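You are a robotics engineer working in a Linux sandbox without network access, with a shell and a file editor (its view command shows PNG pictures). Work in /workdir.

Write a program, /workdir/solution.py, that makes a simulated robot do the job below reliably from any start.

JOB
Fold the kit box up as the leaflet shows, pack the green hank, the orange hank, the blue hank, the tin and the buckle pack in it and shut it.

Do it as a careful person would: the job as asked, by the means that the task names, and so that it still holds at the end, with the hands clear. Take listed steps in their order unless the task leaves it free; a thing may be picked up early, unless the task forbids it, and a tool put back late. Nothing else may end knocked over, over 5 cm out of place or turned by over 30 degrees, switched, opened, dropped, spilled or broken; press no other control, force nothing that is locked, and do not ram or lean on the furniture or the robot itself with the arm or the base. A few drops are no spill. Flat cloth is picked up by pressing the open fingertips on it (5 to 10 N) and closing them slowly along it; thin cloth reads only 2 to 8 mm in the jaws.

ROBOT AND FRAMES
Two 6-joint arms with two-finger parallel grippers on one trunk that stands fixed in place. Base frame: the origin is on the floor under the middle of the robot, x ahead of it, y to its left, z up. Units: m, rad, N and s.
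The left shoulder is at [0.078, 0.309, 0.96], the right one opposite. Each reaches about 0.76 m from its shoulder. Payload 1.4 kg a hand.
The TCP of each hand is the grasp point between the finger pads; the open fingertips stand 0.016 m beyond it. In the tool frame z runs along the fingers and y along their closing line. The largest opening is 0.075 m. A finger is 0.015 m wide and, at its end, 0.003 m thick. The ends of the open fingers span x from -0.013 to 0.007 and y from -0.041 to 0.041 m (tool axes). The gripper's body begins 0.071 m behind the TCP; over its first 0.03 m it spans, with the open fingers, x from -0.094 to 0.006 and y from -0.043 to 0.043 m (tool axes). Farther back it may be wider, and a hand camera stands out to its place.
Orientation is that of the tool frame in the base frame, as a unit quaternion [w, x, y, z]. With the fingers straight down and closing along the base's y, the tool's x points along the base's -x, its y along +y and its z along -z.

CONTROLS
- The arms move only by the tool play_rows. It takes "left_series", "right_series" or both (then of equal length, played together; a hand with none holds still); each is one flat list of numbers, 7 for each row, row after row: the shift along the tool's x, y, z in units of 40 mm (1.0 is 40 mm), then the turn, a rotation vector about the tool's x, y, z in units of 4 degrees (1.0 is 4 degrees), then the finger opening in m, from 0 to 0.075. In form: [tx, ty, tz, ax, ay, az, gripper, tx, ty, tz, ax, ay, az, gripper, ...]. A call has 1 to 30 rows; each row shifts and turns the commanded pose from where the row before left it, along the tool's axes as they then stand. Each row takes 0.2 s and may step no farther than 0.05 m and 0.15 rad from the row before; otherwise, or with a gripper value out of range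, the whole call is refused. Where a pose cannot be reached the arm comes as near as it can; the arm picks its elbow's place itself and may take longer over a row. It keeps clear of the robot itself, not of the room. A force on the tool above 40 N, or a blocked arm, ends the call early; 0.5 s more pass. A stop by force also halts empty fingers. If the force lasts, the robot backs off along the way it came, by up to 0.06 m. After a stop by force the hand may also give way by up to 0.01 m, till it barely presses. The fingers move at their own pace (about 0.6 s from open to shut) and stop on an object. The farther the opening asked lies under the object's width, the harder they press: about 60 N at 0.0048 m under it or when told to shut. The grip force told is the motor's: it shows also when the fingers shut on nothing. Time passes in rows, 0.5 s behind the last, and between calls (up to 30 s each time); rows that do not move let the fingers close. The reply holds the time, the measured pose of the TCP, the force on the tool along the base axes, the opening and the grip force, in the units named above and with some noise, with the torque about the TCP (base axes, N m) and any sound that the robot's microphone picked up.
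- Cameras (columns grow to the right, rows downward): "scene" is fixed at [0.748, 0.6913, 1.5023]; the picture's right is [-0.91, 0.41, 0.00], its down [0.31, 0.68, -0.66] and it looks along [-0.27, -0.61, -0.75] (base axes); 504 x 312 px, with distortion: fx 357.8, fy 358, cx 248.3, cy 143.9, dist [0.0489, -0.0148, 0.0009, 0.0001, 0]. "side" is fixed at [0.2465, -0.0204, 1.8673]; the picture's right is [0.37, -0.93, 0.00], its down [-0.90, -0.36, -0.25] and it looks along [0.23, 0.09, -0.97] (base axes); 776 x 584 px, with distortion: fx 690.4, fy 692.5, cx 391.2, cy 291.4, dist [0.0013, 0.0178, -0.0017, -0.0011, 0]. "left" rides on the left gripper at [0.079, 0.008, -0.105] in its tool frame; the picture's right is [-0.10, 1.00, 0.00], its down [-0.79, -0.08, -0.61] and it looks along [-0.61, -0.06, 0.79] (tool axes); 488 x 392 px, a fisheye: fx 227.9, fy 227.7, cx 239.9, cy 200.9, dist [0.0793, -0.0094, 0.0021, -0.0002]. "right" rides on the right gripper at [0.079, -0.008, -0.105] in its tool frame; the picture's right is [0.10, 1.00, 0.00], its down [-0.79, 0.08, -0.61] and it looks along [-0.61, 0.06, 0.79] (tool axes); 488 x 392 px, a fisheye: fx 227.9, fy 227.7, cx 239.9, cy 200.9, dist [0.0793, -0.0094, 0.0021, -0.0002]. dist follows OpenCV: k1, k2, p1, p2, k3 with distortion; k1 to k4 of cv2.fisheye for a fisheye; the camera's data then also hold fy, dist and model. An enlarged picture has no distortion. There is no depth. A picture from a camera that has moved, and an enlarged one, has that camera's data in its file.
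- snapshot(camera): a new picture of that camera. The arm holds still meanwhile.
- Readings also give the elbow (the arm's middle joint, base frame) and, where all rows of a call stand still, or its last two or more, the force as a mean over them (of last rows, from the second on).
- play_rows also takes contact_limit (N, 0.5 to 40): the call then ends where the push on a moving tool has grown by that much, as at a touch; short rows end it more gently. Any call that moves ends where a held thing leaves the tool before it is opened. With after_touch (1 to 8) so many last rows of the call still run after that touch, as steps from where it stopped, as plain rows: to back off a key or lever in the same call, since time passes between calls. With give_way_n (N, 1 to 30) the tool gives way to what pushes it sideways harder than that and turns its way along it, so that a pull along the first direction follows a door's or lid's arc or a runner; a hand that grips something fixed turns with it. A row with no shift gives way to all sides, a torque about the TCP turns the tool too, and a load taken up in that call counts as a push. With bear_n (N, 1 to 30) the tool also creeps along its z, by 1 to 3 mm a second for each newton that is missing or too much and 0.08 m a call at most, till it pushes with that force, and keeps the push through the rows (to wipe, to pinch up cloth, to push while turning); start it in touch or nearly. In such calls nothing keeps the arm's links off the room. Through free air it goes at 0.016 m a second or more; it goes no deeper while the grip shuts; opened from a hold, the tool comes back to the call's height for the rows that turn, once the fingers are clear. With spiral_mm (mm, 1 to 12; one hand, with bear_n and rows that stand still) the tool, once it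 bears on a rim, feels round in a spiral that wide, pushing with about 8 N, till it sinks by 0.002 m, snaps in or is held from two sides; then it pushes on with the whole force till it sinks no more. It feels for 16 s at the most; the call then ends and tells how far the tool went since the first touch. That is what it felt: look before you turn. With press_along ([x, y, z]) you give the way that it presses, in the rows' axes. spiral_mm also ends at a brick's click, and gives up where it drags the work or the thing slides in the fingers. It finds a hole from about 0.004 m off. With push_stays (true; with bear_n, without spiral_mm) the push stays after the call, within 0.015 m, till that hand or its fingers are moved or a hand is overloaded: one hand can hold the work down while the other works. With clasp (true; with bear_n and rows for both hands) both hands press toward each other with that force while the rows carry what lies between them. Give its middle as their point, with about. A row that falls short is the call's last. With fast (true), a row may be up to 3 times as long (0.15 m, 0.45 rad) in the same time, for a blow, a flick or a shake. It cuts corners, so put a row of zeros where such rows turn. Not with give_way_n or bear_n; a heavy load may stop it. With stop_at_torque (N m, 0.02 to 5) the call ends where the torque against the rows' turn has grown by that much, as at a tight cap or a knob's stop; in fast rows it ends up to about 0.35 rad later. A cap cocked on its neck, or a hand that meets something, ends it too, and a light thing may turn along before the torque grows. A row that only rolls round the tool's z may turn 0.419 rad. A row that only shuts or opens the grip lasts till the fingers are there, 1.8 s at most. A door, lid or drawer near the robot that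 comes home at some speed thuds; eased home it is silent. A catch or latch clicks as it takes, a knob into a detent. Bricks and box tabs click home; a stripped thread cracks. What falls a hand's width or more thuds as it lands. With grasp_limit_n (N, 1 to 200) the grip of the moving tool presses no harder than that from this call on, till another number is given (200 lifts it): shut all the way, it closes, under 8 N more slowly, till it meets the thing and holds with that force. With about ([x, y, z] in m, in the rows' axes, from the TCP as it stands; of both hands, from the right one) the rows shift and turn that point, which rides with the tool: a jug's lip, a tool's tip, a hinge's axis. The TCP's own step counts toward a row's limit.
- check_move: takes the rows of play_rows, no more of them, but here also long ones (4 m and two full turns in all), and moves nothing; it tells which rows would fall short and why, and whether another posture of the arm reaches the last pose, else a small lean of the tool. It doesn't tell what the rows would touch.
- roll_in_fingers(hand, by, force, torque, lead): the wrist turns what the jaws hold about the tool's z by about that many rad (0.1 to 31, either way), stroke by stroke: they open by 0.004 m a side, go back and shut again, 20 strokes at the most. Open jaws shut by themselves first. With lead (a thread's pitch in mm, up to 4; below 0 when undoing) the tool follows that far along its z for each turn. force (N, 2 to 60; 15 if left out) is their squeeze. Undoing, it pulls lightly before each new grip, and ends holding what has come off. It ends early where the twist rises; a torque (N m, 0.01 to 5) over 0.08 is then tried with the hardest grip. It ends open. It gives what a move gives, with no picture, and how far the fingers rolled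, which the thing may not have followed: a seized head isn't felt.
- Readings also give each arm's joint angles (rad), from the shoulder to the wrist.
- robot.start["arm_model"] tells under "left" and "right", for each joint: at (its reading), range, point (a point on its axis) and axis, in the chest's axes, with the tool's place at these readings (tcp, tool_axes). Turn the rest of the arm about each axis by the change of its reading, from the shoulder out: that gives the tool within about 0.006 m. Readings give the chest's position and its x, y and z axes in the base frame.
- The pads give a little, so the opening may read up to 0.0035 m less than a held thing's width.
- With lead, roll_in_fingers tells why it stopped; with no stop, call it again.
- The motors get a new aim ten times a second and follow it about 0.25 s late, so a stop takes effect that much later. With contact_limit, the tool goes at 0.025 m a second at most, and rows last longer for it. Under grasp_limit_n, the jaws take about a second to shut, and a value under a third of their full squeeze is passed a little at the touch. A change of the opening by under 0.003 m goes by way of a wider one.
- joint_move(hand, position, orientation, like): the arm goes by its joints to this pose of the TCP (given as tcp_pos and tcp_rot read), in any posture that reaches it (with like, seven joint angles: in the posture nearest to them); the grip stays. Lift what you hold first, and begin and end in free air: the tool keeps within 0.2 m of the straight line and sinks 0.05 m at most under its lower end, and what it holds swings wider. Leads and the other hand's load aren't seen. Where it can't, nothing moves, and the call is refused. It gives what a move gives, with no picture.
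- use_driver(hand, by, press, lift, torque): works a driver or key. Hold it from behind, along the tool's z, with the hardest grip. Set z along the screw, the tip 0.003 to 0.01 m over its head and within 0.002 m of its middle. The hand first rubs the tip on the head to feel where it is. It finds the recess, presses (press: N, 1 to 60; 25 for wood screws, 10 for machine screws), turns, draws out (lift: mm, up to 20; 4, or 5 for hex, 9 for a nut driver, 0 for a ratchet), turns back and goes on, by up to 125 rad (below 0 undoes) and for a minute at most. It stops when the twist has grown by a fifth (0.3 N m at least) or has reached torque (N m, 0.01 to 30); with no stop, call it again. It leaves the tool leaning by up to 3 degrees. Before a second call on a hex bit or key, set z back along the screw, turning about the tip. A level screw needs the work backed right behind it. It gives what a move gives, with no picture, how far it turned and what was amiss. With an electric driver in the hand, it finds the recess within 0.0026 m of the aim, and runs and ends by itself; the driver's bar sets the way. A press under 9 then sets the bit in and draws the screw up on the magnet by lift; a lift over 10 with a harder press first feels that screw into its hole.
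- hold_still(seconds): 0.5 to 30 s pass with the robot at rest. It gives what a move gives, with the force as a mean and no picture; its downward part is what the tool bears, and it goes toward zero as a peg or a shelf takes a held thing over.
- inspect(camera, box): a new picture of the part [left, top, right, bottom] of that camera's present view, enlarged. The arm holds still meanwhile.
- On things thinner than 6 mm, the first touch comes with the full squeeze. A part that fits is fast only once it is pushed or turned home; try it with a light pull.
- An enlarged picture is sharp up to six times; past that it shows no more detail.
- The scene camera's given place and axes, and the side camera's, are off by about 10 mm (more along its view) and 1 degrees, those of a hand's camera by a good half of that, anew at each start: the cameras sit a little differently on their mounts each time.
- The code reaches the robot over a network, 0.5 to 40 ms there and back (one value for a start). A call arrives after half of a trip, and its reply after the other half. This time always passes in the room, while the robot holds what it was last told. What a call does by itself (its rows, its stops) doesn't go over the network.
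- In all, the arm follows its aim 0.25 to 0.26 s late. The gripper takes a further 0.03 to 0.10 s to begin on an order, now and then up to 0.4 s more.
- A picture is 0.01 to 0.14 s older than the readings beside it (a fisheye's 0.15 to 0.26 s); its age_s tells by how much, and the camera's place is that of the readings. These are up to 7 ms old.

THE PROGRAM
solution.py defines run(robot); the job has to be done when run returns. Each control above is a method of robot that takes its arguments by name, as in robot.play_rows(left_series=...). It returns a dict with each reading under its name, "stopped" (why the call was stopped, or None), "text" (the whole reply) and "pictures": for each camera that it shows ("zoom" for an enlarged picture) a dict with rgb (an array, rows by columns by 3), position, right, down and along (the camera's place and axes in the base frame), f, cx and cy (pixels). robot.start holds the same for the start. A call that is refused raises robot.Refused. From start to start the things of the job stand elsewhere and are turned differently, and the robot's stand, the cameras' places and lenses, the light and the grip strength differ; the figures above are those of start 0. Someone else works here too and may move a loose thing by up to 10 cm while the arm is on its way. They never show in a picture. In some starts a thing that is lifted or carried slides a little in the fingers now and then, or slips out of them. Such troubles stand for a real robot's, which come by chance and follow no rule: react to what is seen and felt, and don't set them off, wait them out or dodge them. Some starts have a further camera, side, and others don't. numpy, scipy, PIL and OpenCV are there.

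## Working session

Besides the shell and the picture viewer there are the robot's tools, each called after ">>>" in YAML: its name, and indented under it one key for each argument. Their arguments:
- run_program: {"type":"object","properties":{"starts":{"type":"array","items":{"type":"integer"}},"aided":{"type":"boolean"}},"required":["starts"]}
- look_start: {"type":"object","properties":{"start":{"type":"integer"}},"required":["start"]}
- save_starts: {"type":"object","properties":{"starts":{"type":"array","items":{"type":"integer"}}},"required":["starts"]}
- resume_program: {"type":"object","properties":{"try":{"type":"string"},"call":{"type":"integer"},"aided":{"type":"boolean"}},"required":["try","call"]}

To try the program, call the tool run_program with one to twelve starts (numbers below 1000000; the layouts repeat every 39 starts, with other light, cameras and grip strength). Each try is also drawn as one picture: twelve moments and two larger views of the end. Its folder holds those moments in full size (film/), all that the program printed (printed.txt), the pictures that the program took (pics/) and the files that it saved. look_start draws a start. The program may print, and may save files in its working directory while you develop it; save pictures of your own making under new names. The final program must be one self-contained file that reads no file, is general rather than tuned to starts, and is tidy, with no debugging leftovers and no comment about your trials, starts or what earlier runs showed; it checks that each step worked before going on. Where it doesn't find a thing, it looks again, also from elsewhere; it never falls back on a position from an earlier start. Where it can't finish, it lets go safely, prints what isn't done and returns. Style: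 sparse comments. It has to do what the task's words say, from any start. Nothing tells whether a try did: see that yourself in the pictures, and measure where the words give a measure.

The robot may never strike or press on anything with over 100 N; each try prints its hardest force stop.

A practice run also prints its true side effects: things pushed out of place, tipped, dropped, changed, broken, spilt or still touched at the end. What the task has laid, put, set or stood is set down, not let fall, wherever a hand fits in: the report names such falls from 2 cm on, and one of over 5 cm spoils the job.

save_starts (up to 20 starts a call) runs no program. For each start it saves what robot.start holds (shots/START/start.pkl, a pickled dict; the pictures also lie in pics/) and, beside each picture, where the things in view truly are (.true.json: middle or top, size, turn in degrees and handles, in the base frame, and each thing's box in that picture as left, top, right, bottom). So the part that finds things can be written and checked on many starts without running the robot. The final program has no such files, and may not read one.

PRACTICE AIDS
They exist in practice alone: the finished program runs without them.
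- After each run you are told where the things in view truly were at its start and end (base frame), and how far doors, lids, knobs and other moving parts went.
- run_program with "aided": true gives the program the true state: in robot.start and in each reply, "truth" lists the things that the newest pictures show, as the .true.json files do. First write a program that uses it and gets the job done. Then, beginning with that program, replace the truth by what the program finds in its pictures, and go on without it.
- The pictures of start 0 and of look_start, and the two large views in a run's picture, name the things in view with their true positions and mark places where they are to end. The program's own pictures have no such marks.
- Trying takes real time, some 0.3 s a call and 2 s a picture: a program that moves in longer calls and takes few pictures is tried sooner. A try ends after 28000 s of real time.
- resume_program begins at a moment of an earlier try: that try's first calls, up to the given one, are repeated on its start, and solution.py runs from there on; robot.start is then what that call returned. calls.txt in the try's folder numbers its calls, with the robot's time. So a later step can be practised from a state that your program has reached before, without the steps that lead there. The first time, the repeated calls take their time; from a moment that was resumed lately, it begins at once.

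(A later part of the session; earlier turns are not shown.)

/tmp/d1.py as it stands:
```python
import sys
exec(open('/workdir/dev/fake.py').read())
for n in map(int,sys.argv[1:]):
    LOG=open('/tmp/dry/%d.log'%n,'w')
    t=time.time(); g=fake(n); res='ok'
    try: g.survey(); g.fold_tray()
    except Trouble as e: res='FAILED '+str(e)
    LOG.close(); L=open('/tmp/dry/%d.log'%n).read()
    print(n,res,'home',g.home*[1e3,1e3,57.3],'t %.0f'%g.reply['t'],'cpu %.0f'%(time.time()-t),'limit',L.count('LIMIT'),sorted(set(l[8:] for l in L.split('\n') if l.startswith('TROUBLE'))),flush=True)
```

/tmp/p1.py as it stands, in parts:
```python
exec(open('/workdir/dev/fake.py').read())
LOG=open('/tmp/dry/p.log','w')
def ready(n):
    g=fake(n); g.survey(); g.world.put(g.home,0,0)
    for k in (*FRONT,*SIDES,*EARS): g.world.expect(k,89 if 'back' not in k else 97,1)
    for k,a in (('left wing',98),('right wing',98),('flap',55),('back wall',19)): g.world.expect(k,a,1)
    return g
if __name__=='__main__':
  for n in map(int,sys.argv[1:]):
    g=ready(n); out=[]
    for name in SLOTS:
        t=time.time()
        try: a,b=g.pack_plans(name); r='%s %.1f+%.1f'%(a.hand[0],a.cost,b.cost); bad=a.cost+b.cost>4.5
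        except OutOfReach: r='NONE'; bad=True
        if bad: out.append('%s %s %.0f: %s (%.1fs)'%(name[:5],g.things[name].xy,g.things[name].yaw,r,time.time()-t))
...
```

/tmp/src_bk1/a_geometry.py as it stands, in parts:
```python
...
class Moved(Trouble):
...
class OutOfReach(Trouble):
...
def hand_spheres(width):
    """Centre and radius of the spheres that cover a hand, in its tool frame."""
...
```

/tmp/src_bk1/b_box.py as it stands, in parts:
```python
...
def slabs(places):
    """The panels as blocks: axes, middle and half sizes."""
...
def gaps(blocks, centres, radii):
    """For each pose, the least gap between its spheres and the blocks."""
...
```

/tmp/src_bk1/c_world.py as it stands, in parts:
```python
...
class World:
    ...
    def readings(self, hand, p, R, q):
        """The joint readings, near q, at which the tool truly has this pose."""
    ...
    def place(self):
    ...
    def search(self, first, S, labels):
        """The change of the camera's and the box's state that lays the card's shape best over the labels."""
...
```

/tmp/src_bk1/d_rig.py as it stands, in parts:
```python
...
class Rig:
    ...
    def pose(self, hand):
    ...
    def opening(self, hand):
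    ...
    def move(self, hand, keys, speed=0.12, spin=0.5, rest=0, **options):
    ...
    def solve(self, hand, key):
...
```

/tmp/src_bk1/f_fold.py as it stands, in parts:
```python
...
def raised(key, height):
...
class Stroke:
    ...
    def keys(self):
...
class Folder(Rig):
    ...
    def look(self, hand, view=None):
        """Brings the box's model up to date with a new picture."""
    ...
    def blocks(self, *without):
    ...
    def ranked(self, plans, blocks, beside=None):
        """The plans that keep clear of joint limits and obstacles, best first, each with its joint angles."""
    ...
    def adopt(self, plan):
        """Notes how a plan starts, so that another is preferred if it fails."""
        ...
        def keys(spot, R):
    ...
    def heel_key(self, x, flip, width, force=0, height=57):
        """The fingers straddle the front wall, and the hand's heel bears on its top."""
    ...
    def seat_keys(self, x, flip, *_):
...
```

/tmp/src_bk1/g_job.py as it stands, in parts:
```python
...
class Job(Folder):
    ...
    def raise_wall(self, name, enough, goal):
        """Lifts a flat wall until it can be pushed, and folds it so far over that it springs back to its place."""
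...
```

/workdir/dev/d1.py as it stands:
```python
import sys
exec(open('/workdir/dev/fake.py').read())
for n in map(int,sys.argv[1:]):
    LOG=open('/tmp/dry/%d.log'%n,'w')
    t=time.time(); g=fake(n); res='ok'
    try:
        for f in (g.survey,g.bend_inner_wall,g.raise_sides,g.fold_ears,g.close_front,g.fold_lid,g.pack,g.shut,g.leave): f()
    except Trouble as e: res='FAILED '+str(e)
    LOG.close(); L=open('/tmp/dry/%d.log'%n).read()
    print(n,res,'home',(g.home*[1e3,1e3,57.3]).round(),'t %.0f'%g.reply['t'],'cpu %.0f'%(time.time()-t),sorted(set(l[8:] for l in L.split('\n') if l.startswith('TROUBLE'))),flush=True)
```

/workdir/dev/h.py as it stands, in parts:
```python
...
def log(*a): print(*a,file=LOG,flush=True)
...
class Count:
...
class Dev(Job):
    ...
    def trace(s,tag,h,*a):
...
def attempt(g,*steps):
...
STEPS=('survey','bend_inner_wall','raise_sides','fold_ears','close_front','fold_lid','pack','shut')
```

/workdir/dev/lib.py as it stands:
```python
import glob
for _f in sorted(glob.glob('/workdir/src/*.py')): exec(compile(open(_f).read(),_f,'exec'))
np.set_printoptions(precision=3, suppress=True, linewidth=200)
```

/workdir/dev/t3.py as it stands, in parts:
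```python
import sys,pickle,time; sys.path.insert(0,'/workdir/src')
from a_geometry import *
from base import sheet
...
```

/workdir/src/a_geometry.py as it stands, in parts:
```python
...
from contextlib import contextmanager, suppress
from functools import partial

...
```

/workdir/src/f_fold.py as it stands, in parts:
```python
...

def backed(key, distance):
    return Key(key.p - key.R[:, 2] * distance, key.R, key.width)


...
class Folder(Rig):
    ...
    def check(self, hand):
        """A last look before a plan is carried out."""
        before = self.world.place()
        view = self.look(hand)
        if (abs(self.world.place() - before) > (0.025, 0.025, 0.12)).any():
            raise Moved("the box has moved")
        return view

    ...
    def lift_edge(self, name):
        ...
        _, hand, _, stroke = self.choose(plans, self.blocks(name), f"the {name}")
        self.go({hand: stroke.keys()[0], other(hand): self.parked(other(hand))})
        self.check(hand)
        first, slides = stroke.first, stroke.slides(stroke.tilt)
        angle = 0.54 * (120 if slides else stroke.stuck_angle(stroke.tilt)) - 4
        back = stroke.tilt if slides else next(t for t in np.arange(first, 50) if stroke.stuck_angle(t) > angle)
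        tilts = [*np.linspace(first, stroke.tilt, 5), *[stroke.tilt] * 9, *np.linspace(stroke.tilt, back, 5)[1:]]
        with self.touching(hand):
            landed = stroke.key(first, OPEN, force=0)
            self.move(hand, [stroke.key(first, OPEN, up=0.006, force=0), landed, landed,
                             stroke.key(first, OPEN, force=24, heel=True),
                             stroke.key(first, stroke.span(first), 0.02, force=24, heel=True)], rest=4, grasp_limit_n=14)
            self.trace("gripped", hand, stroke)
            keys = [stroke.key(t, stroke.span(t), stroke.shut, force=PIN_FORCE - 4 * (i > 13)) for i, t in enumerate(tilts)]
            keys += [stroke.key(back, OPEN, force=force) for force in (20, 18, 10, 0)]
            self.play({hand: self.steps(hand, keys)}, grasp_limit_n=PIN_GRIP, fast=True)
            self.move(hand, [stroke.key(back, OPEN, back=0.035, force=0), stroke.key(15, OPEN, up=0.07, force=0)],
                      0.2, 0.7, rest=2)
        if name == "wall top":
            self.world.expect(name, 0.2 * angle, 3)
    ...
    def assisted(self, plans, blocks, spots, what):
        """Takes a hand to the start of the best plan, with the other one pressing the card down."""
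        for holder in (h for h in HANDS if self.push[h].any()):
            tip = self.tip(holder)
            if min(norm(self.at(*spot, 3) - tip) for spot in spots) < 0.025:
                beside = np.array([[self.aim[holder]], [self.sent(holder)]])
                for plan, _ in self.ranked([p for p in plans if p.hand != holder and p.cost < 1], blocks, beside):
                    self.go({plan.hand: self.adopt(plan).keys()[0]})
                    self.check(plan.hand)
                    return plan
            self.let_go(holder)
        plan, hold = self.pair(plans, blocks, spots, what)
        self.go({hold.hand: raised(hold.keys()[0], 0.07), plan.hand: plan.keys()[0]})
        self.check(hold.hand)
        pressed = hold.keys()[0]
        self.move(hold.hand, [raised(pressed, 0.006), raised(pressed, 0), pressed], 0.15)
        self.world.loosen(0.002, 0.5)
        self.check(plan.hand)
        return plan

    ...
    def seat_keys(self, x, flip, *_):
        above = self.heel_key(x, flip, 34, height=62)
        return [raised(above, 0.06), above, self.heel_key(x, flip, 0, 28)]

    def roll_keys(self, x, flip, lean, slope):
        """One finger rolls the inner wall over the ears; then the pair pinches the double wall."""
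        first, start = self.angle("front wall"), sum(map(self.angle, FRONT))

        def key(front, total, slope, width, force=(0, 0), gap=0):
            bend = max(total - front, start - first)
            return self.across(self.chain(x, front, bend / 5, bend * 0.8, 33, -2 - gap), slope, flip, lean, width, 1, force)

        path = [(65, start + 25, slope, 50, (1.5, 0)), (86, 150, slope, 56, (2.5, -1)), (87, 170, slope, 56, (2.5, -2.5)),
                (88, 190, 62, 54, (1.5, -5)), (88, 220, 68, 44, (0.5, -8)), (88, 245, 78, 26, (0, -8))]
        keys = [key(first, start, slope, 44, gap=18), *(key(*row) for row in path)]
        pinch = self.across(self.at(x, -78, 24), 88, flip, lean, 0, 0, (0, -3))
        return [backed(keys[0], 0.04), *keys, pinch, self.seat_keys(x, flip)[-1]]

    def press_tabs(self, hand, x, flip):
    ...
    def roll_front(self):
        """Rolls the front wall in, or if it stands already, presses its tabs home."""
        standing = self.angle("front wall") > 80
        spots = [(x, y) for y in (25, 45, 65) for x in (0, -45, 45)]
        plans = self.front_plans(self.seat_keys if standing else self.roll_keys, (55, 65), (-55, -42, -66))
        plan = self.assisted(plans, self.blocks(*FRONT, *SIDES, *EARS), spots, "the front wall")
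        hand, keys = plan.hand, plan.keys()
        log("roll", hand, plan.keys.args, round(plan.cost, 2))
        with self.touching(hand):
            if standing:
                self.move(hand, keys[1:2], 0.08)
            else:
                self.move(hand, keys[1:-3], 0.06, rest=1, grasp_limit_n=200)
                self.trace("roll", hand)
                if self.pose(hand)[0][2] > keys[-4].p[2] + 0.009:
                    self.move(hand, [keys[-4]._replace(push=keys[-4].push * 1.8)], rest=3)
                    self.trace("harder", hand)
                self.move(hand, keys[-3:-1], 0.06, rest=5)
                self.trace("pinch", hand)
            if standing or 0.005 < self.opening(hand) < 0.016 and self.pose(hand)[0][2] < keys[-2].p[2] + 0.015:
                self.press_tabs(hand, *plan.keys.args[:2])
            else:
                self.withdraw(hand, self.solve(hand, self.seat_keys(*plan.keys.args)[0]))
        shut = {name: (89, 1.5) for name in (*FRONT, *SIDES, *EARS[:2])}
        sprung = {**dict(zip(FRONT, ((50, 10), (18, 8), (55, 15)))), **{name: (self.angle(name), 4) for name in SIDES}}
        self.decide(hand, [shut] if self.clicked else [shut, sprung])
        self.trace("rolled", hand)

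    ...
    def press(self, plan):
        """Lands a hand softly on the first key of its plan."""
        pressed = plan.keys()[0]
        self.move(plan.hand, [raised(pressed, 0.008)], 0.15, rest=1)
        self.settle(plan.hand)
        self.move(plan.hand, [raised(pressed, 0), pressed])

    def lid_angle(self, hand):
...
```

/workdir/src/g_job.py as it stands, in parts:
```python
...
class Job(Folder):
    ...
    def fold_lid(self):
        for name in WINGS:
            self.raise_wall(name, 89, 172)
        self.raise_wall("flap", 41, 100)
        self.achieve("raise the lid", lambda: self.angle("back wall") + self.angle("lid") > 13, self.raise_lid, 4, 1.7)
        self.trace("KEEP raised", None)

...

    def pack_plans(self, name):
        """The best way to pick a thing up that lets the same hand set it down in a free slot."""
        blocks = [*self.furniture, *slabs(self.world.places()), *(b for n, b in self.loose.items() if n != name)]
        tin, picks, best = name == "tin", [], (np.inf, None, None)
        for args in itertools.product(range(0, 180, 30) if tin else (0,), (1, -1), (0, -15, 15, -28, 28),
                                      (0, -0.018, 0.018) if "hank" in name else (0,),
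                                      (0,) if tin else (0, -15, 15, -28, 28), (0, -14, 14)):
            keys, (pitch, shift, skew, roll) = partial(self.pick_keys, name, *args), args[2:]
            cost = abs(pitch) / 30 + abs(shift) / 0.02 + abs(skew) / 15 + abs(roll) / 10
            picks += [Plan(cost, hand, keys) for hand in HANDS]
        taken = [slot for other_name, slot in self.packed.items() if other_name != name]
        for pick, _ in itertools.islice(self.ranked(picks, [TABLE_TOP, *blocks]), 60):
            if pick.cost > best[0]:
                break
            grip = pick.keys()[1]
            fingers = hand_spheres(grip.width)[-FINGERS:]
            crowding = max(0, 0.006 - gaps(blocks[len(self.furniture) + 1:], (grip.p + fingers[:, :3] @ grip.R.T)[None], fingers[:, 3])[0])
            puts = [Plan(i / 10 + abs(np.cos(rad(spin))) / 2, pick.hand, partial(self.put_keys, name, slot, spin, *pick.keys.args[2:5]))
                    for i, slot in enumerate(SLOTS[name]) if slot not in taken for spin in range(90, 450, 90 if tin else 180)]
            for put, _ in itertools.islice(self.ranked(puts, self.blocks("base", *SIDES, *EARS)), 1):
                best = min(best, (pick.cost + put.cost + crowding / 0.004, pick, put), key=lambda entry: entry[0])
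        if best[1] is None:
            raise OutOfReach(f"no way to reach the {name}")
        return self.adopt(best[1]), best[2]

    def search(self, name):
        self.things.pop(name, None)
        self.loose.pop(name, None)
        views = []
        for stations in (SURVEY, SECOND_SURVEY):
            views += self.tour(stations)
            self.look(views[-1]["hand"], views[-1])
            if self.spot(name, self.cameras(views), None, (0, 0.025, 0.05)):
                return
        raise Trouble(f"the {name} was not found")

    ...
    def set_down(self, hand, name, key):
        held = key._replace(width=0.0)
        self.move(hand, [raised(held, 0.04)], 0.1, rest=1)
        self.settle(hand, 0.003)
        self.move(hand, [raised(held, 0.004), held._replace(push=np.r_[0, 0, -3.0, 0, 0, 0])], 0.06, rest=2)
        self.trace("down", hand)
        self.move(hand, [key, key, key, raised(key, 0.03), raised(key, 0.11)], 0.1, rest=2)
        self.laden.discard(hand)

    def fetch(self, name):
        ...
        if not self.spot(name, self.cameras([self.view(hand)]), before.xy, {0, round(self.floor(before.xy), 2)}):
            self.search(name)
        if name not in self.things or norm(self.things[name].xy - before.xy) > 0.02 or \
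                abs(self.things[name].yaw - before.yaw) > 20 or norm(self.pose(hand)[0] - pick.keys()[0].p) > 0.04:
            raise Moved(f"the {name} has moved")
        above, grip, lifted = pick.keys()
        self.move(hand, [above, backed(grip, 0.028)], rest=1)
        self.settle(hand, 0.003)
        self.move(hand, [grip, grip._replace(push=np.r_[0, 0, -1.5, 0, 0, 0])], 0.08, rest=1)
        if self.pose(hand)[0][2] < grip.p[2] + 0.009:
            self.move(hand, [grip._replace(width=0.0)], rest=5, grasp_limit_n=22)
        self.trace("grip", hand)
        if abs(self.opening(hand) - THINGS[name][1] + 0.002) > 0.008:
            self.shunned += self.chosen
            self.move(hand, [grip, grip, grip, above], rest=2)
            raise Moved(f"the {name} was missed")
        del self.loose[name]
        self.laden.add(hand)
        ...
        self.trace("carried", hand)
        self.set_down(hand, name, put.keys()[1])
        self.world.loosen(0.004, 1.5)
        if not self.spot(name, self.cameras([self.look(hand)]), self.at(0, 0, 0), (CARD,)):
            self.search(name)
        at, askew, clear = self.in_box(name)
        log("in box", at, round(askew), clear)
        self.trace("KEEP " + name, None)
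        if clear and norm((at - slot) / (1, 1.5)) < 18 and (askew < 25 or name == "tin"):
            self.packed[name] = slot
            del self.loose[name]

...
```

```bash
cd /workdir; cat > dev/ed.py <<'EOF'
class F:
    def __init__(s,n): s.p='/workdir/src/'+n+'.py'; s.s=open(s.p).read()
    def rep(s,a,b):
        assert s.s.count(a)==1,(a,s.s.count(a)); s.s=s.s.replace(a,b); return s
    def cut(s,a,b,new):
        assert s.s.count(a)==1,(a,s.s.count(a)); i=s.s.index(a); j=s.s.index(b,i); s.s=s.s[:i]+new+s.s[j:]; return s
    def __enter__(s): return s
    def __exit__(s,t,*a):
        if t is None: open(s.p,'w').write(s.s)
EOF
cat > /tmp/e.py <<'EOF'
exec(open('/workdir/dev/ed.py').read())
with F('g_job') as f:
    f.cut("    def pack_plans(","    def search(",'''    def pick_plans(self, name):
        tin, hank = name == "tin", "hank" in name
        for style in itertools.product(range(0, 180, 30) if tin else (0,), (1, -1), (0, -15, 15, -28, 28, -40, 40),
                                       (0, -0.018, 0.018) if hank else (0,), (0,) if tin else (0, -15, 15, -30, 30),
                                       (0, -12, 12, -24, 24)):
            pitch, shift, skew, roll = style[2:]
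            cost = abs(pitch) / 30 + abs(shift) / 0.02 + (skew / 20) ** 2 + (roll / 13) ** 2
            yield from (Plan(cost, hand, partial(self.pick_keys, name, *style)) for hand in HANDS)

    def best_put(self, name, hand, flip, pitch, shift):
        """The best way to set down a thing that is held so; the hand may stand a little straighter than it did."""
        hank, taken = "hank" in name, [slot for other_name, slot in self.packed.items() if other_name != name]
        puts = [Plan(i / 10 + abs(np.cos(rad(spin))) / 2 + abs(turned) / 12 + eased / (8 if hank else 16), hand,
                     partial(self.put_keys, name, slot, spin + turned, flip, pitch - np.sign(pitch) * eased, shift))
                for i, slot in enumerate(SLOTS[name]) if slot not in taken for spin in range(90, 450, 180 if hank else 90)
                for turned in ((0, -8, 8) if hank else (0, -20, 20)) for eased in (0, 12, 24)[:3 - hank] if eased <= abs(pitch)]
        return next(self.ranked(puts, self.blocks("base", *SIDES, *EARS)), (None,))[0]

    def pack_plans(self, name):
        """The best way to pick a thing up that lets the same hand set it down in a free slot."""
        places, best, best_put = self.world.places(), (np.inf, None, None), cache(partial(self.best_put, name))
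        others = [block for other_name, block in self.loose.items() if other_name != name]
        walls = others + slabs({n: place for n, place in places.items() if n not in ("base", "back wall", "lid")})
        for pick, _ in self.ranked(self.pick_plans(name), [TABLE_TOP, *others, *slabs(places)]):
            if pick.cost > best[0]:
                break
            grip, put = pick.keys()[1], best_put(pick.hand, *pick.keys.args[2:5])
            fingers = hand_spheres(grip.width)[-FINGERS:]
            crowding = max(0, 0.006 - gaps(walls, (grip.p + fingers[:, :3] @ grip.R.T)[None], fingers[:, 3])[0])
            if put:
                best = min(best, (pick.cost + put.cost + crowding / 0.004, pick, put), key=lambda entry: entry[0])
        if best[1] is None:
            raise OutOfReach(f"no way to reach the {name}")
        return self.adopt(best[1]), best[2]

''')
    f.rep('''and (askew < 25 or name == "tin"):''','''and (askew < 25 or "hank" not in name):''')
    f.rep('''        self.move(hand, [raised(held, 0.004), held._replace(push=np.r_[0, 0, -3.0, 0, 0, 0])], 0.06, rest=2)
''','''        self.move(hand, landing(held, 3), 0.08, rest=2)
''')
    f.rep('''        self.move(hand, [grip, grip._replace(push=np.r_[0, 0, -1.5, 0, 0, 0])], 0.08, rest=1)
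''','''        self.move(hand, landing(grip, 1.5), 0.08, rest=1)
''')
    f.rep('self.raise_wall("flap", 41, 100)','self.raise_wall("flap", 41, 92)')
with F('a_geometry') as f: f.rep("from functools import partial","from functools import cache, partial")
with F('f_fold') as f:
    f.rep('''def backed(''','''def landing(key, force=2.0):
    """The last keys of a soft descent onto something firm."""
    free = [raised(key, height) for height in (0.016, 0.01, 0.005, 0)]
    return free + [free[-1]._replace(push=np.r_[0, 0, -force * share, 0, 0, 0]) for share in (0.5, 1)]


def backed(''')
    f.rep('''            landed = stroke.key(first, OPEN, force=0)
            self.move(hand, [stroke.key(first, OPEN, up=0.006, force=0), landed, landed,
                             stroke.key(first, OPEN, force=24, heel=True),
''','''            self.move(hand, [*landing(stroke.key(first, OPEN, force=0)), stroke.key(first, OPEN, force=24, heel=True),
''')
    f.rep('''        self.move(hold.hand, [raised(pressed, 0.006), raised(pressed, 0), pressed], 0.15)
''','''        self.move(hold.hand, [*landing(pressed), pressed], 0.15)
''')
    f.rep('''        self.move(plan.hand, [raised(pressed, 0), pressed])
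''','''        self.move(plan.hand, [*landing(pressed)[2:], pressed])
''')
    f.rep('''        before = self.world.place()
        view = self.look(hand)
        if (abs(self.world.place() - before) > (0.025, 0.025, 0.12)).any():
            raise Moved("the box has moved")
''','''        before = self.world.x[BOX:].copy()
        view = self.look(hand)
        if (abs(self.world.x[BOX:] - before) > [0.025, 0.025, 0.12] + [rad(17)] * len(CREASES)).any():
            raise Moved("the box is not as it seemed")
''')
    f.rep('''        return [backed(keys[0], 0.04), *keys, pinch, self.seat_keys(x, flip)[-1]]
''','''        return [backed(keys[0], 0.04), *keys, pinch, *self.seat_keys(x, flip)]
''')
    f.rep('''                self.move(hand, keys[1:-3], 0.06, rest=1, grasp_limit_n=200)
                self.trace("roll", hand)
                if self.pose(hand)[0][2] > keys[-4].p[2] + 0.009:
                    self.move(hand, [keys[-4]._replace(push=keys[-4].push * 1.8)], rest=3)
                    self.trace("harder", hand)
                self.move(hand, keys[-3:-1], 0.06, rest=5)
                self.trace("pinch", hand)
            if standing or 0.005 < self.opening(hand) < 0.016 and self.pose(hand)[0][2] < keys[-2].p[2] + 0.015:
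''','''                self.move(hand, keys[1:7], 0.06, rest=1, grasp_limit_n=200)
                self.trace("roll", hand)
                if self.pose(hand)[0][2] > keys[6].p[2] + 0.009:
                    self.move(hand, [keys[6]._replace(push=keys[6].push * 1.8)], rest=3)
                    self.trace("harder", hand)
                self.move(hand, keys[7:9], 0.06, rest=5)
                self.trace("pinch", hand)
            if standing or 0.005 < self.opening(hand) < 0.016 and self.pose(hand)[0][2] < keys[8].p[2] + 0.015:
''')
    f.rep('''self.solve(hand, self.seat_keys(*plan.keys.args)[0]))''','''self.solve(hand, keys[-3]))''')
    f.rep('''        return [raised(above, 0.06), above, self.heel_key(x, flip, 0, 28)]''','''        return [raised(above, 0.05), above, self.heel_key(x, flip, 0, 28)]''')
EOF
python3 /tmp/e.py; python3 /tmp/p1.py $(seq 0 38); python3 dev/d1.py 4 20 32
```

```text
17 | leaflet | [ 0.62 -0.12] | 2 | table | [ 0.169 -0.537  0.468] | buckl [0.261 0.403] 30: l 5.1+0.7 (0.7s)
26 | leaflet | [0.62 0.  ] | 0 | table | [ 0.187 -0.453  0.543] | blue  [0.198 0.424] 52: l 3.6+1.0 (1.6s)
4 ok home [415.   0.   3.] t 490 cpu 23 []
20 ok home [410. -40.   0.] t 504 cpu 27 ['close the front wall no way to reach the front wall with both hands']
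32 ok home [ 455.   40. -180.] t 532 cpu 27 ['close the front wall no way to reach the front wall with both hands', 'raise the left side no way to reach the left side', 'raise the right side no way to reach the right side', 'raise the right wing no way to reach the right wing']
```

```bash
cd /workdir; cat > solution.py <<'EOF'
exec(open('/workdir/dev/h.py').read())
def run(robot):
    attempt(Dev(Count(robot,0)),*STEPS)
EOF
cat > dev/sm.py <<'EOF'
# short summary of runs: milestones, troubles
import sys,glob,re
for d in sorted(glob.glob('/workdir/runs/%s*'%sys.argv[1])):
    out=[]; t=0; acts=[]
    for l in open(d+'/log.txt'):
        w=l.split()
        if not w: continue
        if w[0].isdigit(): t=int(w[0])
        if w[0]=='stroke': acts.append('s')
        elif w[0] in('overfold','slide','lift','roll','raise','pack','lid'): acts.append({'overfold':'o','slide':'S','lift':'L','roll':'R','raise':'U','pack':'p','lid':'D'}[w[0]])
        elif len(w)>1 and w[1]=='twist': acts.append('t')
        elif len(w)>2 and w[1]=='ear' and w[2]!='left': acts.append('w')
        elif w[0]=='keep' and len(w)>2:
            n=l.split('KEEP')[-1].split(' t ')[0].split(); out.append('%s[%s]%d#%s'%(''.join(x[0] for x in n) if len(n)>1 else n[0][:5],''.join(acts),t,w[-1])); acts=[]
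        elif w[0]=='WHY': out.append('<stop@%d %s>'%(t,re.sub(r".*stopped in|\(the readings.*|the force on the tool passed its limit at|; the commanded.*",'',l.strip())[:70]))
        elif w[0] in('TROUBLE','GAVE','ALL','realign') or 'Error' in l or l.startswith('  File'): out.append('<%s@%d>'%(l.strip()[:110],t))
    print(d[14:],' '.join(out),''.join(acts),'end',t,'\n')
EOF
python3 dev/sm.py 084
```

```text
084_start24 lw[sso]409#224 rw[soSsso]502#266 flap[sso]544#287 raise[U]563#297 tin[p]586#313 <TROUBLE no way to reach the buckle pack@586> <TROUBLE no way to reach the buckle pack@586> gh[p]609#330 oh[p]630#347 <stop@630  row 4 (left hand):  40 N > <TROUBLE stopped in row 4 (left hand): the force on the tool passed its limit at 40 N (the readings are from af@630> bh[pp]674#383 bp[p]694#396 packe[]694#397 <ALL DONE@726> D end 730 
```

>>> run_program:
  starts: [1,36,4,17]
  aided: true

```text
start 1: the program ran to its end; ended at 287 s after 171 calls; force stops 0; side effects: none; picture: runs/085_start1/film.png
truly, at the start (base frame, m): kit box middle [0.514, 0.044, 0.741], turned 19.0 degrees; green hank middle [0.577, -0.301, 0.75], turned -21.0 degrees; kit box inside top [0.514, 0.045, 0.743], turned 19.0 degrees; orange hank middle [0.432, -0.267, 0.75], turned 51.0 degrees; blue hank middle [0.351, 0.372, 0.75], turned -178.0 degrees; tin middle [0.638, -0.233, 0.749], turned -93.0 degrees; buckle pack middle [0.565, 0.406, 0.749], turned -170.0 degrees; kit box left lid wing middle [0.332, 0.207, 0.741], turned to 0.0 degrees (shut 90.0, open 0.0); kit box left back ear middle [0.358, 0.103, 0.741], turned to 0.0 degrees (shut 90.0, open 0.0); kit box left front ear middle [0.429, -0.1, 0.741], turned to -0.0 degrees (shut 90.0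, open 0.0); kit box left side middle [0.393, 0.001, 0.741], turned to 0.0 degrees (shut 90.0, open 0.0); kit box lid middle [0.444, 0.243, 0.741], turned to 0.0 degrees (shut 90.0, open 0.0); kit box back wall middle [0.478, 0.146, 0.741], turned to -0.0 degrees (shut 90.0, open 0.0); kit box lid flap middle [0.411, 0.336, 0.741], turned to 0.0 degrees (shut 90.0, open 0.0); kit box front wall middle [0.55, -0.058, 0.741], turned to -0.0 degrees (shut 90.0, open 0.0); kit box wall top middle [0.56, -0.087, 0.741], turned to -0.0 degrees (shut 90.0, open 0.0)
truly, at the end (base frame, m): kit box middle [0.429, -0.01, 0.741], turned 2.0 degrees; green hank middle [0.577, -0.301, 0.75], turned -21.0 degrees; kit box inside top [0.429, -0.008, 0.743], turned 2.0 degrees; orange hank middle [0.432, -0.267, 0.75], turned 51.0 degrees; blue hank middle [0.349, 0.376, 0.75], turned -173.0 degrees; tin middle [0.638, -0.233, 0.749], turned -93.0 degrees; buckle pack middle [0.565, 0.406, 0.749], turned -170.0 degrees; kit box lid flap middle [0.418, 0.3, 0.741], turned to 0.0 degrees (shut 90.0, open 0.0); kit box left lid wing middle [0.304, 0.2, 0.742], turned to 0.0 degrees (shut 90.0, open 0.0); kit box lid middle [0.421, 0.201, 0.742], turned to -0.0 degrees (shut 90.0, open 0.0); kit box inner wall middle [0.435, -0.173, 0.757], turned to 13.7 degrees (shut 90.0, open 0.0); kit box left back ear middle [0.299, 0.093, 0.752], turned to 0.2 degrees (shut 90.0, open 0.0); kit box left front ear middle [0.307, -0.122, 0.752], turned to 0.2 degrees (shut 90.0, open 0.0); kit box wall top middle [0.434, -0.148, 0.743], turned to 16.7 degrees (shut 90.0, open 0.0); kit box right lid wing middle [0.538, 0.209, 0.742], turned to 0.1 degrees (shut 90.0, open 0.0); kit box back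 wall middle [0.425, 0.098, 0.742], turned to 0.0 degrees (shut 90.0, open 0.0)
truly, parts that move: kit box left lid wing turns from 90 (shut) to 0 (open) degrees: 0 at the start, 0 to 0 on the way, 0 at the end; kit box left back ear turns from 90 (shut) to 0 (open) degrees: 0 at the start, 0 to 0.2 on the way, 0.2 at the end; kit box left front ear turns from 90 (shut) to 0 (open) degrees: -0 at the start, -0 to 0.4 on the way, 0.2 at the end; kit box left side turns from 90 (shut) to 0 (open) degrees: 0 at the start, 0 to 22.2 on the way, 22.2 at the end; kit box lid turns from 90 (shut) to 0 (open) degrees: 0 at the start, -0.3 to 0.1 on the way, -0 at the end; kit box back wall turns from 90 (shut) to 0 (open) degrees: -0 at the start, -0.1 to 0.2 on the way, 0 at the end; kit box lid flap turns from 90 (shut) to 0 (open) degrees: 0 at the start, 0 to 0 on the way, 0 at the end; kit box front wall turns from 90 (shut) to 0 (open) degrees: -0 at the start, -0.3 to 0.6 on the way, 0.1 at the end

start 36: the program ran to its end; ended at 395 s after 237 calls; force stops 0; side effects: none; picture: runs/085_start36/film.png
truly, at the start (base frame, m): kit box middle [0.485, 0.112, 0.741], turned 144.0 degrees; green hank middle [0.313, -0.373, 0.75], turned 164.0 degrees; kit box inside top [0.484, 0.111, 0.743], turned 144.0 degrees; orange hank middle [0.327, -0.281, 0.75], turned -55.0 degrees; blue hank middle [0.352, 0.331, 0.75], turned -174.0 degrees; tin middle [0.512, -0.319, 0.749], turned 2.0 degrees; buckle pack middle [0.499, 0.42, 0.749], turned -85.0 degrees; kit box lid flap middle [0.302, -0.138, 0.741], turned to 0.0 degrees (shut 90.0, open 0.0); kit box right back ear middle [0.318, 0.101, 0.741], turned to 0.0 degrees (shut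 90.0, open 0.0); kit box right side middle [0.381, 0.188, 0.741], turned to 0.0 degrees (shut 90.0, open 0.0); kit box lid middle [0.36, -0.058, 0.741], turned to 0.0 degrees (shut 90.0, open 0.0); kit box right lid wing middle [0.263, 0.008, 0.741], turned to 0.0 degrees (shut 90.0, open 0.0); kit box left lid wing middle [0.453, -0.13, 0.741], turned to 0.0 degrees (shut 90.0, open 0.0); kit box right front ear middle [0.445, 0.275, 0.741], turned to -0.0 degrees (shut 90.0, open 0.0); kit box back wall middle [0.421, 0.025, 0.741], turned to -0.0 degrees (shut 90.0, open 0.0); kit box left back ear middle [0.524, -0.05, 0.741], turned to 0.0 degrees (shut 90.0, open 0.0)
truly, at the end (base frame, m): kit box middle [0.414, 0.005, 0.742], turned -163.0 degrees; green hank middle [0.313, -0.373, 0.75], turned 164.0 degrees; kit box inside top [0.414, 0.003, 0.743], turned -163.0 degrees; orange hank middle [0.331, -0.303, 0.75], turned -48.0 degrees; blue hank middle [0.352, 0.331, 0.75], turned -174.0 degrees; tin middle [0.512, -0.334, 0.749], turned 8.0 degrees; buckle pack middle [0.499, 0.42, 0.749], turned -85.0 degrees; kit box right lid wing middle [0.362, -0.234, 0.742], turned to 0.5 degrees (shut 90.0, open 0.0); kit box inner wall middle [0.367, 0.161, 0.759], turned to 13.6 degrees (shut 90.0, open 0.0); kit box wall top middle [0.374, 0.137, 0.743], turned to 21.1 degrees (shut 90.0, open 0.0); kit box right back ear middle [0.325, -0.134, 0.755], turned to 0.8 degrees (shut 90.0, open 0.0); kit box left front ear middle [0.464, 0.126, 0.767], turned to 36.7 degrees (shut 90.0, open 0.0); kit box lid flap middle [0.502, -0.292, 0.742], turned to 0.0 degrees (shut 90.0, open 0.0); kit box front wall middle [0.383, 0.109, 0.742], turned to -0.0 degrees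 (shut 90.0, open 0.0); kit box lid middle [0.474, -0.197, 0.741], turned to 0.0 degrees (shut 90.0, open 0.0); kit box right front ear middle [0.263, 0.072, 0.754], turned to 0.3 degrees (shut 90.0, open 0.0)
truly, parts that move: kit box lid flap turns from 90 (shut) to 0 (open) degrees: 0 at the start, 0 to 0 on the way, 0 at the end; kit box right back ear turns from 90 (shut) to 0 (open) degrees: 0 at the start, 0 to 0.8 on the way, 0.8 at the end; kit box right side turns from 90 (shut) to 0 (open) degrees: 0 at the start, 0 to 28.6 on the way, 28.6 at the end; kit box lid turns from 90 (shut) to 0 (open) degrees: 0 at the start, -0.2 to 0.5 on the way, 0 at the end; kit box right lid wing turns from 90 (shut) to 0 (open) degrees: 0 at the start, 0 to 0.5 on the way, 0.5 at the end; kit box left lid wing turns from 90 (shut) to 0 (open) degrees: 0 at the start, 0 to 0.5 on the way, 0.5 at the end; kit box right front ear turns from 90 (shut) to 0 (open) degrees: -0 at the start, -0 to 0.3 on the way, 0.3 at the end; kit box back wall turns from 90 (shut) to 0 (open) degrees: -0 at the start, -1.1 to 0.1 on the way, -0 at the end

start 4: the program ran to its end; ended at 568 s after 318 calls; force stops 1, the hardest at 40 N; side effects: none; picture: runs/085_start4/film.png
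truly, at the start (base frame, m): kit box middle [0.457, 0.024, 0.741], turned 27.0 degrees; green hank middle [0.484, -0.23, 0.75], turned -146.0 degrees; kit box inside top [0.456, 0.026, 0.743], turned 27.0 degrees; orange hank middle [0.434, -0.341, 0.75], turned -73.0 degrees; blue hank middle [0.586, 0.444, 0.75], turned 99.0 degrees; tin middle [0.521, -0.387, 0.749], turned -58.0 degrees; buckle pack middle [0.694, 0.391, 0.749], turned 149.0 degrees; kit box left front ear middle [0.392, -0.13, 0.741], turned to -0.0 degrees (shut 90.0, open 0.0); kit box left side middle [0.343, -0.034, 0.741], turned to 0.0 degrees (shut 90.0, open 0.0); cord end fuser plug middle [0.38, 0.653, 0.83], turned 180.0 degrees; kit box wall top middle [0.52, -0.099, 0.741], turned to -0.0 degrees (shut 90.0, open 0.0); kit box front wall middle [0.506, -0.072, 0.741], turned to -0.0 degrees (shut 90.0, open 0.0); kit box inner wall middle [0.533, -0.125, 0.741], turned to -0.0 degrees (shut 90.0, open 0.0); charging pad plug middle [0.1, 0.653, 0.83], turned 180.0 degrees; kit box lid flap middle [0.315, 0.3, 0.741], turned to 0.0 degrees (shut 90.0, open 0.0); kit box left back ear middle [0.294, 0.061, 0.741], turned to 0.0 degrees (shut 90.0, open 0.0)
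truly, at the end (base frame, m): kit box middle [0.464, 0.036, 0.742], turned 4.0 degrees; green hank middle [0.484, -0.23, 0.75], turned -146.0 degrees; kit box inside top [0.464, 0.038, 0.743], turned 4.0 degrees; orange hank middle [0.434, -0.341, 0.75], turned -73.0 degrees; blue hank middle [0.586, 0.444, 0.75], turned 99.0 degrees; tin middle [0.521, -0.387, 0.749], turned -58.0 degrees; buckle pack middle [0.694, 0.391, 0.749], turned 149.0 degrees; kit box left lid wing middle [0.332, 0.242, 0.742], turned to 0.2 degrees (shut 90.0, open 0.0); kit box lid flap middle [0.443, 0.345, 0.742], turned to 0.0 degrees (shut 90.0, open 0.0); kit box lid middle [0.45, 0.247, 0.741], turned to 0.0 degrees (shut 90.0, open 0.0); kit box left back ear middle [0.332, 0.135, 0.753], turned to 0.1 degrees (shut 90.0, open 0.0); kit box inner wall middle [0.475, -0.121, 0.762], turned to 41.5 degrees (shut 90.0, open 0.0); kit box left front ear middle [0.346, -0.08, 0.753], turned to 0.2 degrees (shut 90.0, open 0.0); kit box back wall middle [0.457, 0.144, 0.742], turned to -0.0 degrees (shut 90.0, open 0.0); kit box wall top middle [0.474, -0.101, 0.742], turned to 7.9 degrees (shut 90.0, open 0.0); kit box right lid wing middle [0.566, 0.259, 0.742], turned to 0.2 degrees (shut 90.0, open 0.0)
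truly, parts that move: kit box left front ear turns from 90 (shut) to 0 (open) degrees: -0 at the start, -0 to 0.2 on the way, 0.2 at the end; kit box left side turns from 90 (shut) to 0 (open) degrees: 0 at the start, 0 to 25 on the way, 25 at the end; kit box wall top turns from 90 (shut) to 0 (open) degrees: -0 at the start, -0 to 9.5 on the way, 7.9 at the end; kit box front wall turns from 90 (shut) to 0 (open) degrees: -0 at the start, -2.1 to 0.5 on the way, 0.1 at the end; kit box inner wall turns from 90 (shut) to 0 (open) degrees: -0 at the start, -0 to 53.8 on the way, 41.5 at the end; kit box lid flap turns from 90 (shut) to 0 (open) degrees: 0 at the start, 0 to 0 on the way, 0 at the end; kit box left back ear turns from 90 (shut) to 0 (open) degrees: 0 at the start, 0 to 0.1 on the way, 0.1 at the end; kit box lid turns from 90 (shut) to 0 (open) degrees: -0 at the start, -0.3 to 0.3 on the way, 0 at the end

start 17: the program ran to its end; ended at 551 s after 285 calls; force stops 0; side effects: none; picture: runs/085_start17/film.png
truly, at the start (base frame, m): kit box middle [0.358, -0.15, 0.741], turned 8.0 degrees; green hank middle [0.253, -0.466, 0.75], turned -125.0 degrees; kit box inside top [0.358, -0.148, 0.743], turned 8.0 degrees; orange hank middle [0.479, -0.39, 0.75], turned -123.0 degrees; blue hank middle [0.31, 0.288, 0.75], turned 178.0 degrees; tin middle [0.399, -0.418, 0.749], turned 11.0 degrees; buckle pack middle [0.261, 0.403, 0.749], turned 30.0 degrees; cord end fuser plug middle [0.23, 0.553, 0.83], turned 180.0 degrees; kit box left front ear middle [0.247, -0.275, 0.741], turned to -0.0 degrees (shut 90.0, open 0.0); kit box front wall middle [0.374, -0.257, 0.741], turned to -0.0 degrees (shut 90.0, open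 0.0); kit box wall top middle [0.378, -0.287, 0.741], turned to -0.0 degrees (shut 90.0, open 0.0); kit box inner wall middle [0.383, -0.316, 0.741], turned to -0.0 degrees (shut 90.0, open 0.0); kit box left side middle [0.231, -0.169, 0.741], turned to 0.0 degrees (shut 90.0, open 0.0); kit box lid flap middle [0.313, 0.157, 0.741], turned to 0.0 degrees (shut 90.0, open 0.0); kit box right front ear middle [0.501, -0.238, 0.741], turned to -0.0 degrees (shut 90.0, open 0.0); kit box left back ear middle [0.216, -0.062, 0.741], turned to 0.0 degrees (shut 90.0, open 0.0)
truly, at the end (base frame, m): kit box middle [0.417, -0.042, 0.741], turned 2.0 degrees; green hank middle [0.253, -0.466, 0.75], turned -125.0 degrees; kit box inside top [0.417, -0.04, 0.743], turned 2.0 degrees; orange hank middle [0.479, -0.39, 0.75], turned -123.0 degrees; blue hank middle [0.301, 0.317, 0.75], turned -142.0 degrees; tin middle [0.399, -0.418, 0.749], turned 11.0 degrees; buckle pack middle [0.261, 0.403, 0.749], turned 30.0 degrees; kit box lid flap middle [0.409, 0.268, 0.742], turned to 0.1 degrees (shut 90.0, open 0.0); kit box inner wall middle [0.42, -0.156, 0.805], turned to 73.4 degrees (shut 90.0, open 0.0); kit box wall top middle [0.421, -0.165, 0.779], turned to 1.6 degrees (shut 90.0, open 0.0); kit box left lid wing middle [0.294, 0.17, 0.742], turned to 0.1 degrees (shut 90.0, open 0.0); kit box lid middle [0.412, 0.17, 0.742], turned to -0.0 degrees (shut 90.0, open 0.0); kit box left front ear middle [0.346, -0.124, 0.769], turned to 86.3 degrees (shut 90.0, open 0.0); kit box front wall middle [0.42, -0.143, 0.759], turned to 42.0 degrees (shut 90.0, open 0.0); cord end fuser plug middle [0.23, 0.553, 0.83], turned 180.0 degrees; kit box right lid wing middle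 [0.529, 0.176, 0.742], turned to 0.2 degrees (shut 90.0, open 0.0)
truly, parts that move: kit box left front ear turns from 90 (shut) to 0 (open) degrees: -0 at the start, -28.5 to 172 on the way, 86.3 at the end; kit box front wall turns from 90 (shut) to 0 (open) degrees: -0 at the start, -1.4 to 82.3 on the way, 42 at the end; kit box wall top turns from 90 (shut) to 0 (open) degrees: -0 at the start, -8 to 17.1 on the way, 1.6 at the end; kit box inner wall turns from 90 (shut) to 0 (open) degrees: -0 at the start, -0 to 124.9 on the way, 73.4 at the end; kit box left side turns from 90 (shut) to 0 (open) degrees: 0 at the start, 0 to 148.5 on the way, 88.3 at the end; kit box lid flap turns from 90 (shut) to 0 (open) degrees: 0 at the start, 0 to 0.1 on the way, 0.1 at the end; kit box right front ear turns from 90 (shut) to 0 (open) degrees: -0 at the start, -59.9 to 172 on the way, 96 at the end; kit box left back ear turns from 90 (shut) to 0 (open) degrees: 0 at the start, -28.9 to 172.1 on the way, 91 at the end
```

```bash
cd /workdir; python3 dev/sm.py 085
```

```text
085_start1 bent[sss]54#34 <stop@109  row 2 (left hand): the arm was blocked (hand on something outside)> rs[Sssso]131#72 ls[SSssoo]216#120 <GAVE UP could not fold the left front ear in@281> ttttttt end 287 

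085_start17 bent[sss]53#34 rs[Sssoo]134#78 ls[sSsso]209#117 lfe[tww]248#138 rfe[tw]278#155 lbe[tw]310#172 rbe[tw]341#189 lifte[oL]380#207 <stop@428  row 16 (right hand): the held thing left the tool> <GAVE UP could not close the front wall@546> RRRRRRRSRRR end 551 

085_start36 bent[ssss]65#40 <stop@115  row 2 (left hand): the arm was blocked (hand on something outside)> <TROUBLE raise the left side the box is not as expected@149> <stop@149 WHY ['right hand out of reach, approached as far as the arm can: row 6> <stop@149  row 2 (left hand): the arm was blocked (hand on something outside)> ls[SSssoSSoo]203#127 rs[sSssoo]285#166 <TROUBLE fold the left front ear in the box is not as expected@337> <TROUBLE fold the left front ear in the box is not as expected@337> <TROUBLE fold the left front ear in the box is not as expected@337> <GAVE UP could not fold the left front ear in@389> SSSStw end 395 

085_start4 bent[sss]52#34 <stop@93  row 2 (left hand): the arm was blocked (hand on something outside)> rs[Ssso]111#64 <stop@132  row 9 (left hand):  40 N > ls[SSssssSSSsSSSoSSSSo]331#180 <stop@550 WHY ['right hand out of reach, approached as far as the arm can: row 6> <TROUBLE fold the left front ear in an arm fell short of its aim@550> <GAVE UP could not fold the left front ear in@550> SSSSStSSStSSStSSStSSStS end 568 
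```

```bash
cd /workdir; python3 dev/cl.py 085_start1/ 95 245 '^ look' 2>&1| cut -c1-200 | head -70; cat dev/cl.py | head -8
```

```text
/workdir/runs/085_start1/
103 gripped L tip 117 56 -1 miss 2 -1 4 F 4 -2 22 w 67.8 g 11 {} @427,0.007,3,0
109 after L tip 133 49 80 miss -2 1 3 F -2 1 0 w 75.1 g 0 {Rs=22} @418,0.008,3,0
overfold right side 152 left 1.54 1
WHY ['stops so far: 1', 'stopped in row 2 (left hand): the arm was blocked (hand on something outside); the commanded pose is now the measured one']
stopped stopped in row 2 (left hand): the arm was blocked (hand on something outside); the commanded pose is now the measured one
126 stop L tip 84 45 33 miss 0 0 -0 F 1 1 2 w 0.3 g 0 R tip -24 -41 4 miss 5 -4 -1 F 1 1 -0 w 0.1 g 0 stops so far: 1 stopped in row 2 (left hand): the arm was blocked (hand on something outside); the
131 after L tip 206 20 40 miss 2 -2 7 F 1 -2 0 w 19.9 g 0 stops so far: 1 {Rs=80} @387,0.009,11,0
131 KEEP right side L tip 206 20 40 miss 2 -2 7 F 1 -2 0 w 19.9 g 0 R tip 5 -46 4 miss 4 -3 -1 F 1 1 1 w 0.1 g 0 stops so far: 1 {} @387,0.009,11,0
keep KEEP right side t 130.6 call 72
slide left 0.7797372687361105 ('right side', 0, 1, -20) [0.415 0.  0.052]
slide left 0.8765488102584943 ('right side', 35, 1, -20) [0.415 0.  0.052]
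143 slid L tip 138 -5 32 miss 3 -1 1 F -8 6 -0 w 2.3 g 36 stops so far: 1 {Rs=89} @422,-0.01,2,0
145 placed L tip 104 56 81 miss -0 -1 3 F -2 -0 -2 w 40.2 g 0 stops so far: 1 {Rs=80} @422,-0.01,2,0
 stroke left side flip -1 lean 0 tilt 34 along 1 pin 15.0 shut 11.3
151 gripped L tip -123 57 -2 miss 2 -2 3 F -5 2 22 w 65.4 g 15 stops so far: 1 {} @421,-0.01,2,0
157 after L tip -126 55 82 miss 1 1 0 F -0 0 -2 w 74.6 g 0 stops so far: 1 {Ls=14} @427,-0.01,2,0
 stroke left side flip -1 lean 20 tilt 41 along 0 pin 16.5 shut 12.3
163 gripped L tip -126 7 0 miss 7 -7 4 F -2 -0 25 w 63.8 g 11 stops so far: 1 {} @426,-0.01,2,0
169 after L tip -126 -3 82 miss 1 2 1 F 1 1 -2 w 75.2 g 0 stops so far: 1 {Ls=22} @431,-0.008,2,0
overfold left side 152 right 0.56 -1
191 over 151 L tip 22 53 -1 miss -3 -8 4 F 4 -1 20 w 0.4 g 0 R tip 10 -38 63 miss -80 -17 -40 F -2 -1 1 w 0.1 g 0 stops so far: 1 {} @429,-0.01,2,0
194 after R tip -121 -38 130 miss -18 -16 -48 F 0 1 -2 w 0.1 g 0 stops so far: 1 {} @429,-0.01,2,0
overfold left side 165.17804263197505 right 0.89 -1
213 over 164 L tip 22 54 -1 miss -3 -8 4 F 2 -1 19 w 0.4 g 0 R tip -19 -59 26 miss -47 4 -11 F -2 0 1 w 0.1 g 0 stops so far: 1 {} @429,-0.01,2,0
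216 after R tip -115 -34 134 miss -17 -16 -49 F -1 1 -2 w 0.1 g 0 stops so far: 1 {} @429,-0.01,2,0
216 KEEP left side L tip 22 54 -1 miss -3 -8 4 F 2 -2 20 w 0.4 g 0 R tip -115 -34 134 miss -17 -16 -49 F -1 1 -2 w 0.1 g 0 stops so far: 1 {} @429,-0.01,2,0
keep KEEP left side t 215.7 call 120
gauge left front ear -54 6
gauge left front ear 93 1
left front ear right (-1, 0, 0)
225 twist R tip -66 -66 81 miss -20 -22 -46 F -3 -2 -0 w 41.4 g 0 stops so far: 1 {} @429,-0.01,2,0
gauge left front ear -60 5
gauge left front ear 84 3
230 ear left R tip -81 -87 151 miss -17 -9 -42 F -1 0 -2 w 54.8 g 0 stops so far: 1 {} @429,-0.01,2,0
gauge left front ear -3 86
left front ear right (-1, 0, 0)
241 twist R tip -114 -63 70 miss -20 -24 -42 F -4 -3 -0 w 34.6 g 0 stops so far: 1 {} @429,-0.01,2,0
gauge left front ear 0 80
243 ear left R tip -119 -79 98 miss -20 -17 -41 F 0 1 -2 w 53.6 g 0 stops so far: 1 {} @429,-0.01,2,0
gauge left front ear 0 50
left front ear right (-1, 18, 0)
# compact log: python3 dev/cl.py run_glob [from_t] [to_t] [drop-regex]
import sys,re,glob,ast
d=sorted(glob.glob('/workdir/runs/'+sys.argv[1]) or glob.glob('/workdir/runs/'+sys.argv[1]+'*'))[-1]; a=float(sys.argv[2]) if len(sys.argv)>2 else 0; b=float(sys.argv[3]) if len(sys.argv)>3 else 1e9
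drop=sys.argv[4] if len(sys.argv)>4 else '^keep'
def short(k): return k.replace('lid wing','w').replace('wing','w').replace('lid flap','flap').replace('right ','R').replace('left ','L').replace('front ear','fe').replace('back ear','be').replace('side','s').replace('front wall','F').replace('wall top','T').replace('inner wall','I').replace('back wall','B')
t=0; prev={'look':{},'true':{}}; print(d)
for l in open(d+'/log.txt'):
    l=l.rstrip(); m=re.match(r'(\d+) ',l)
```

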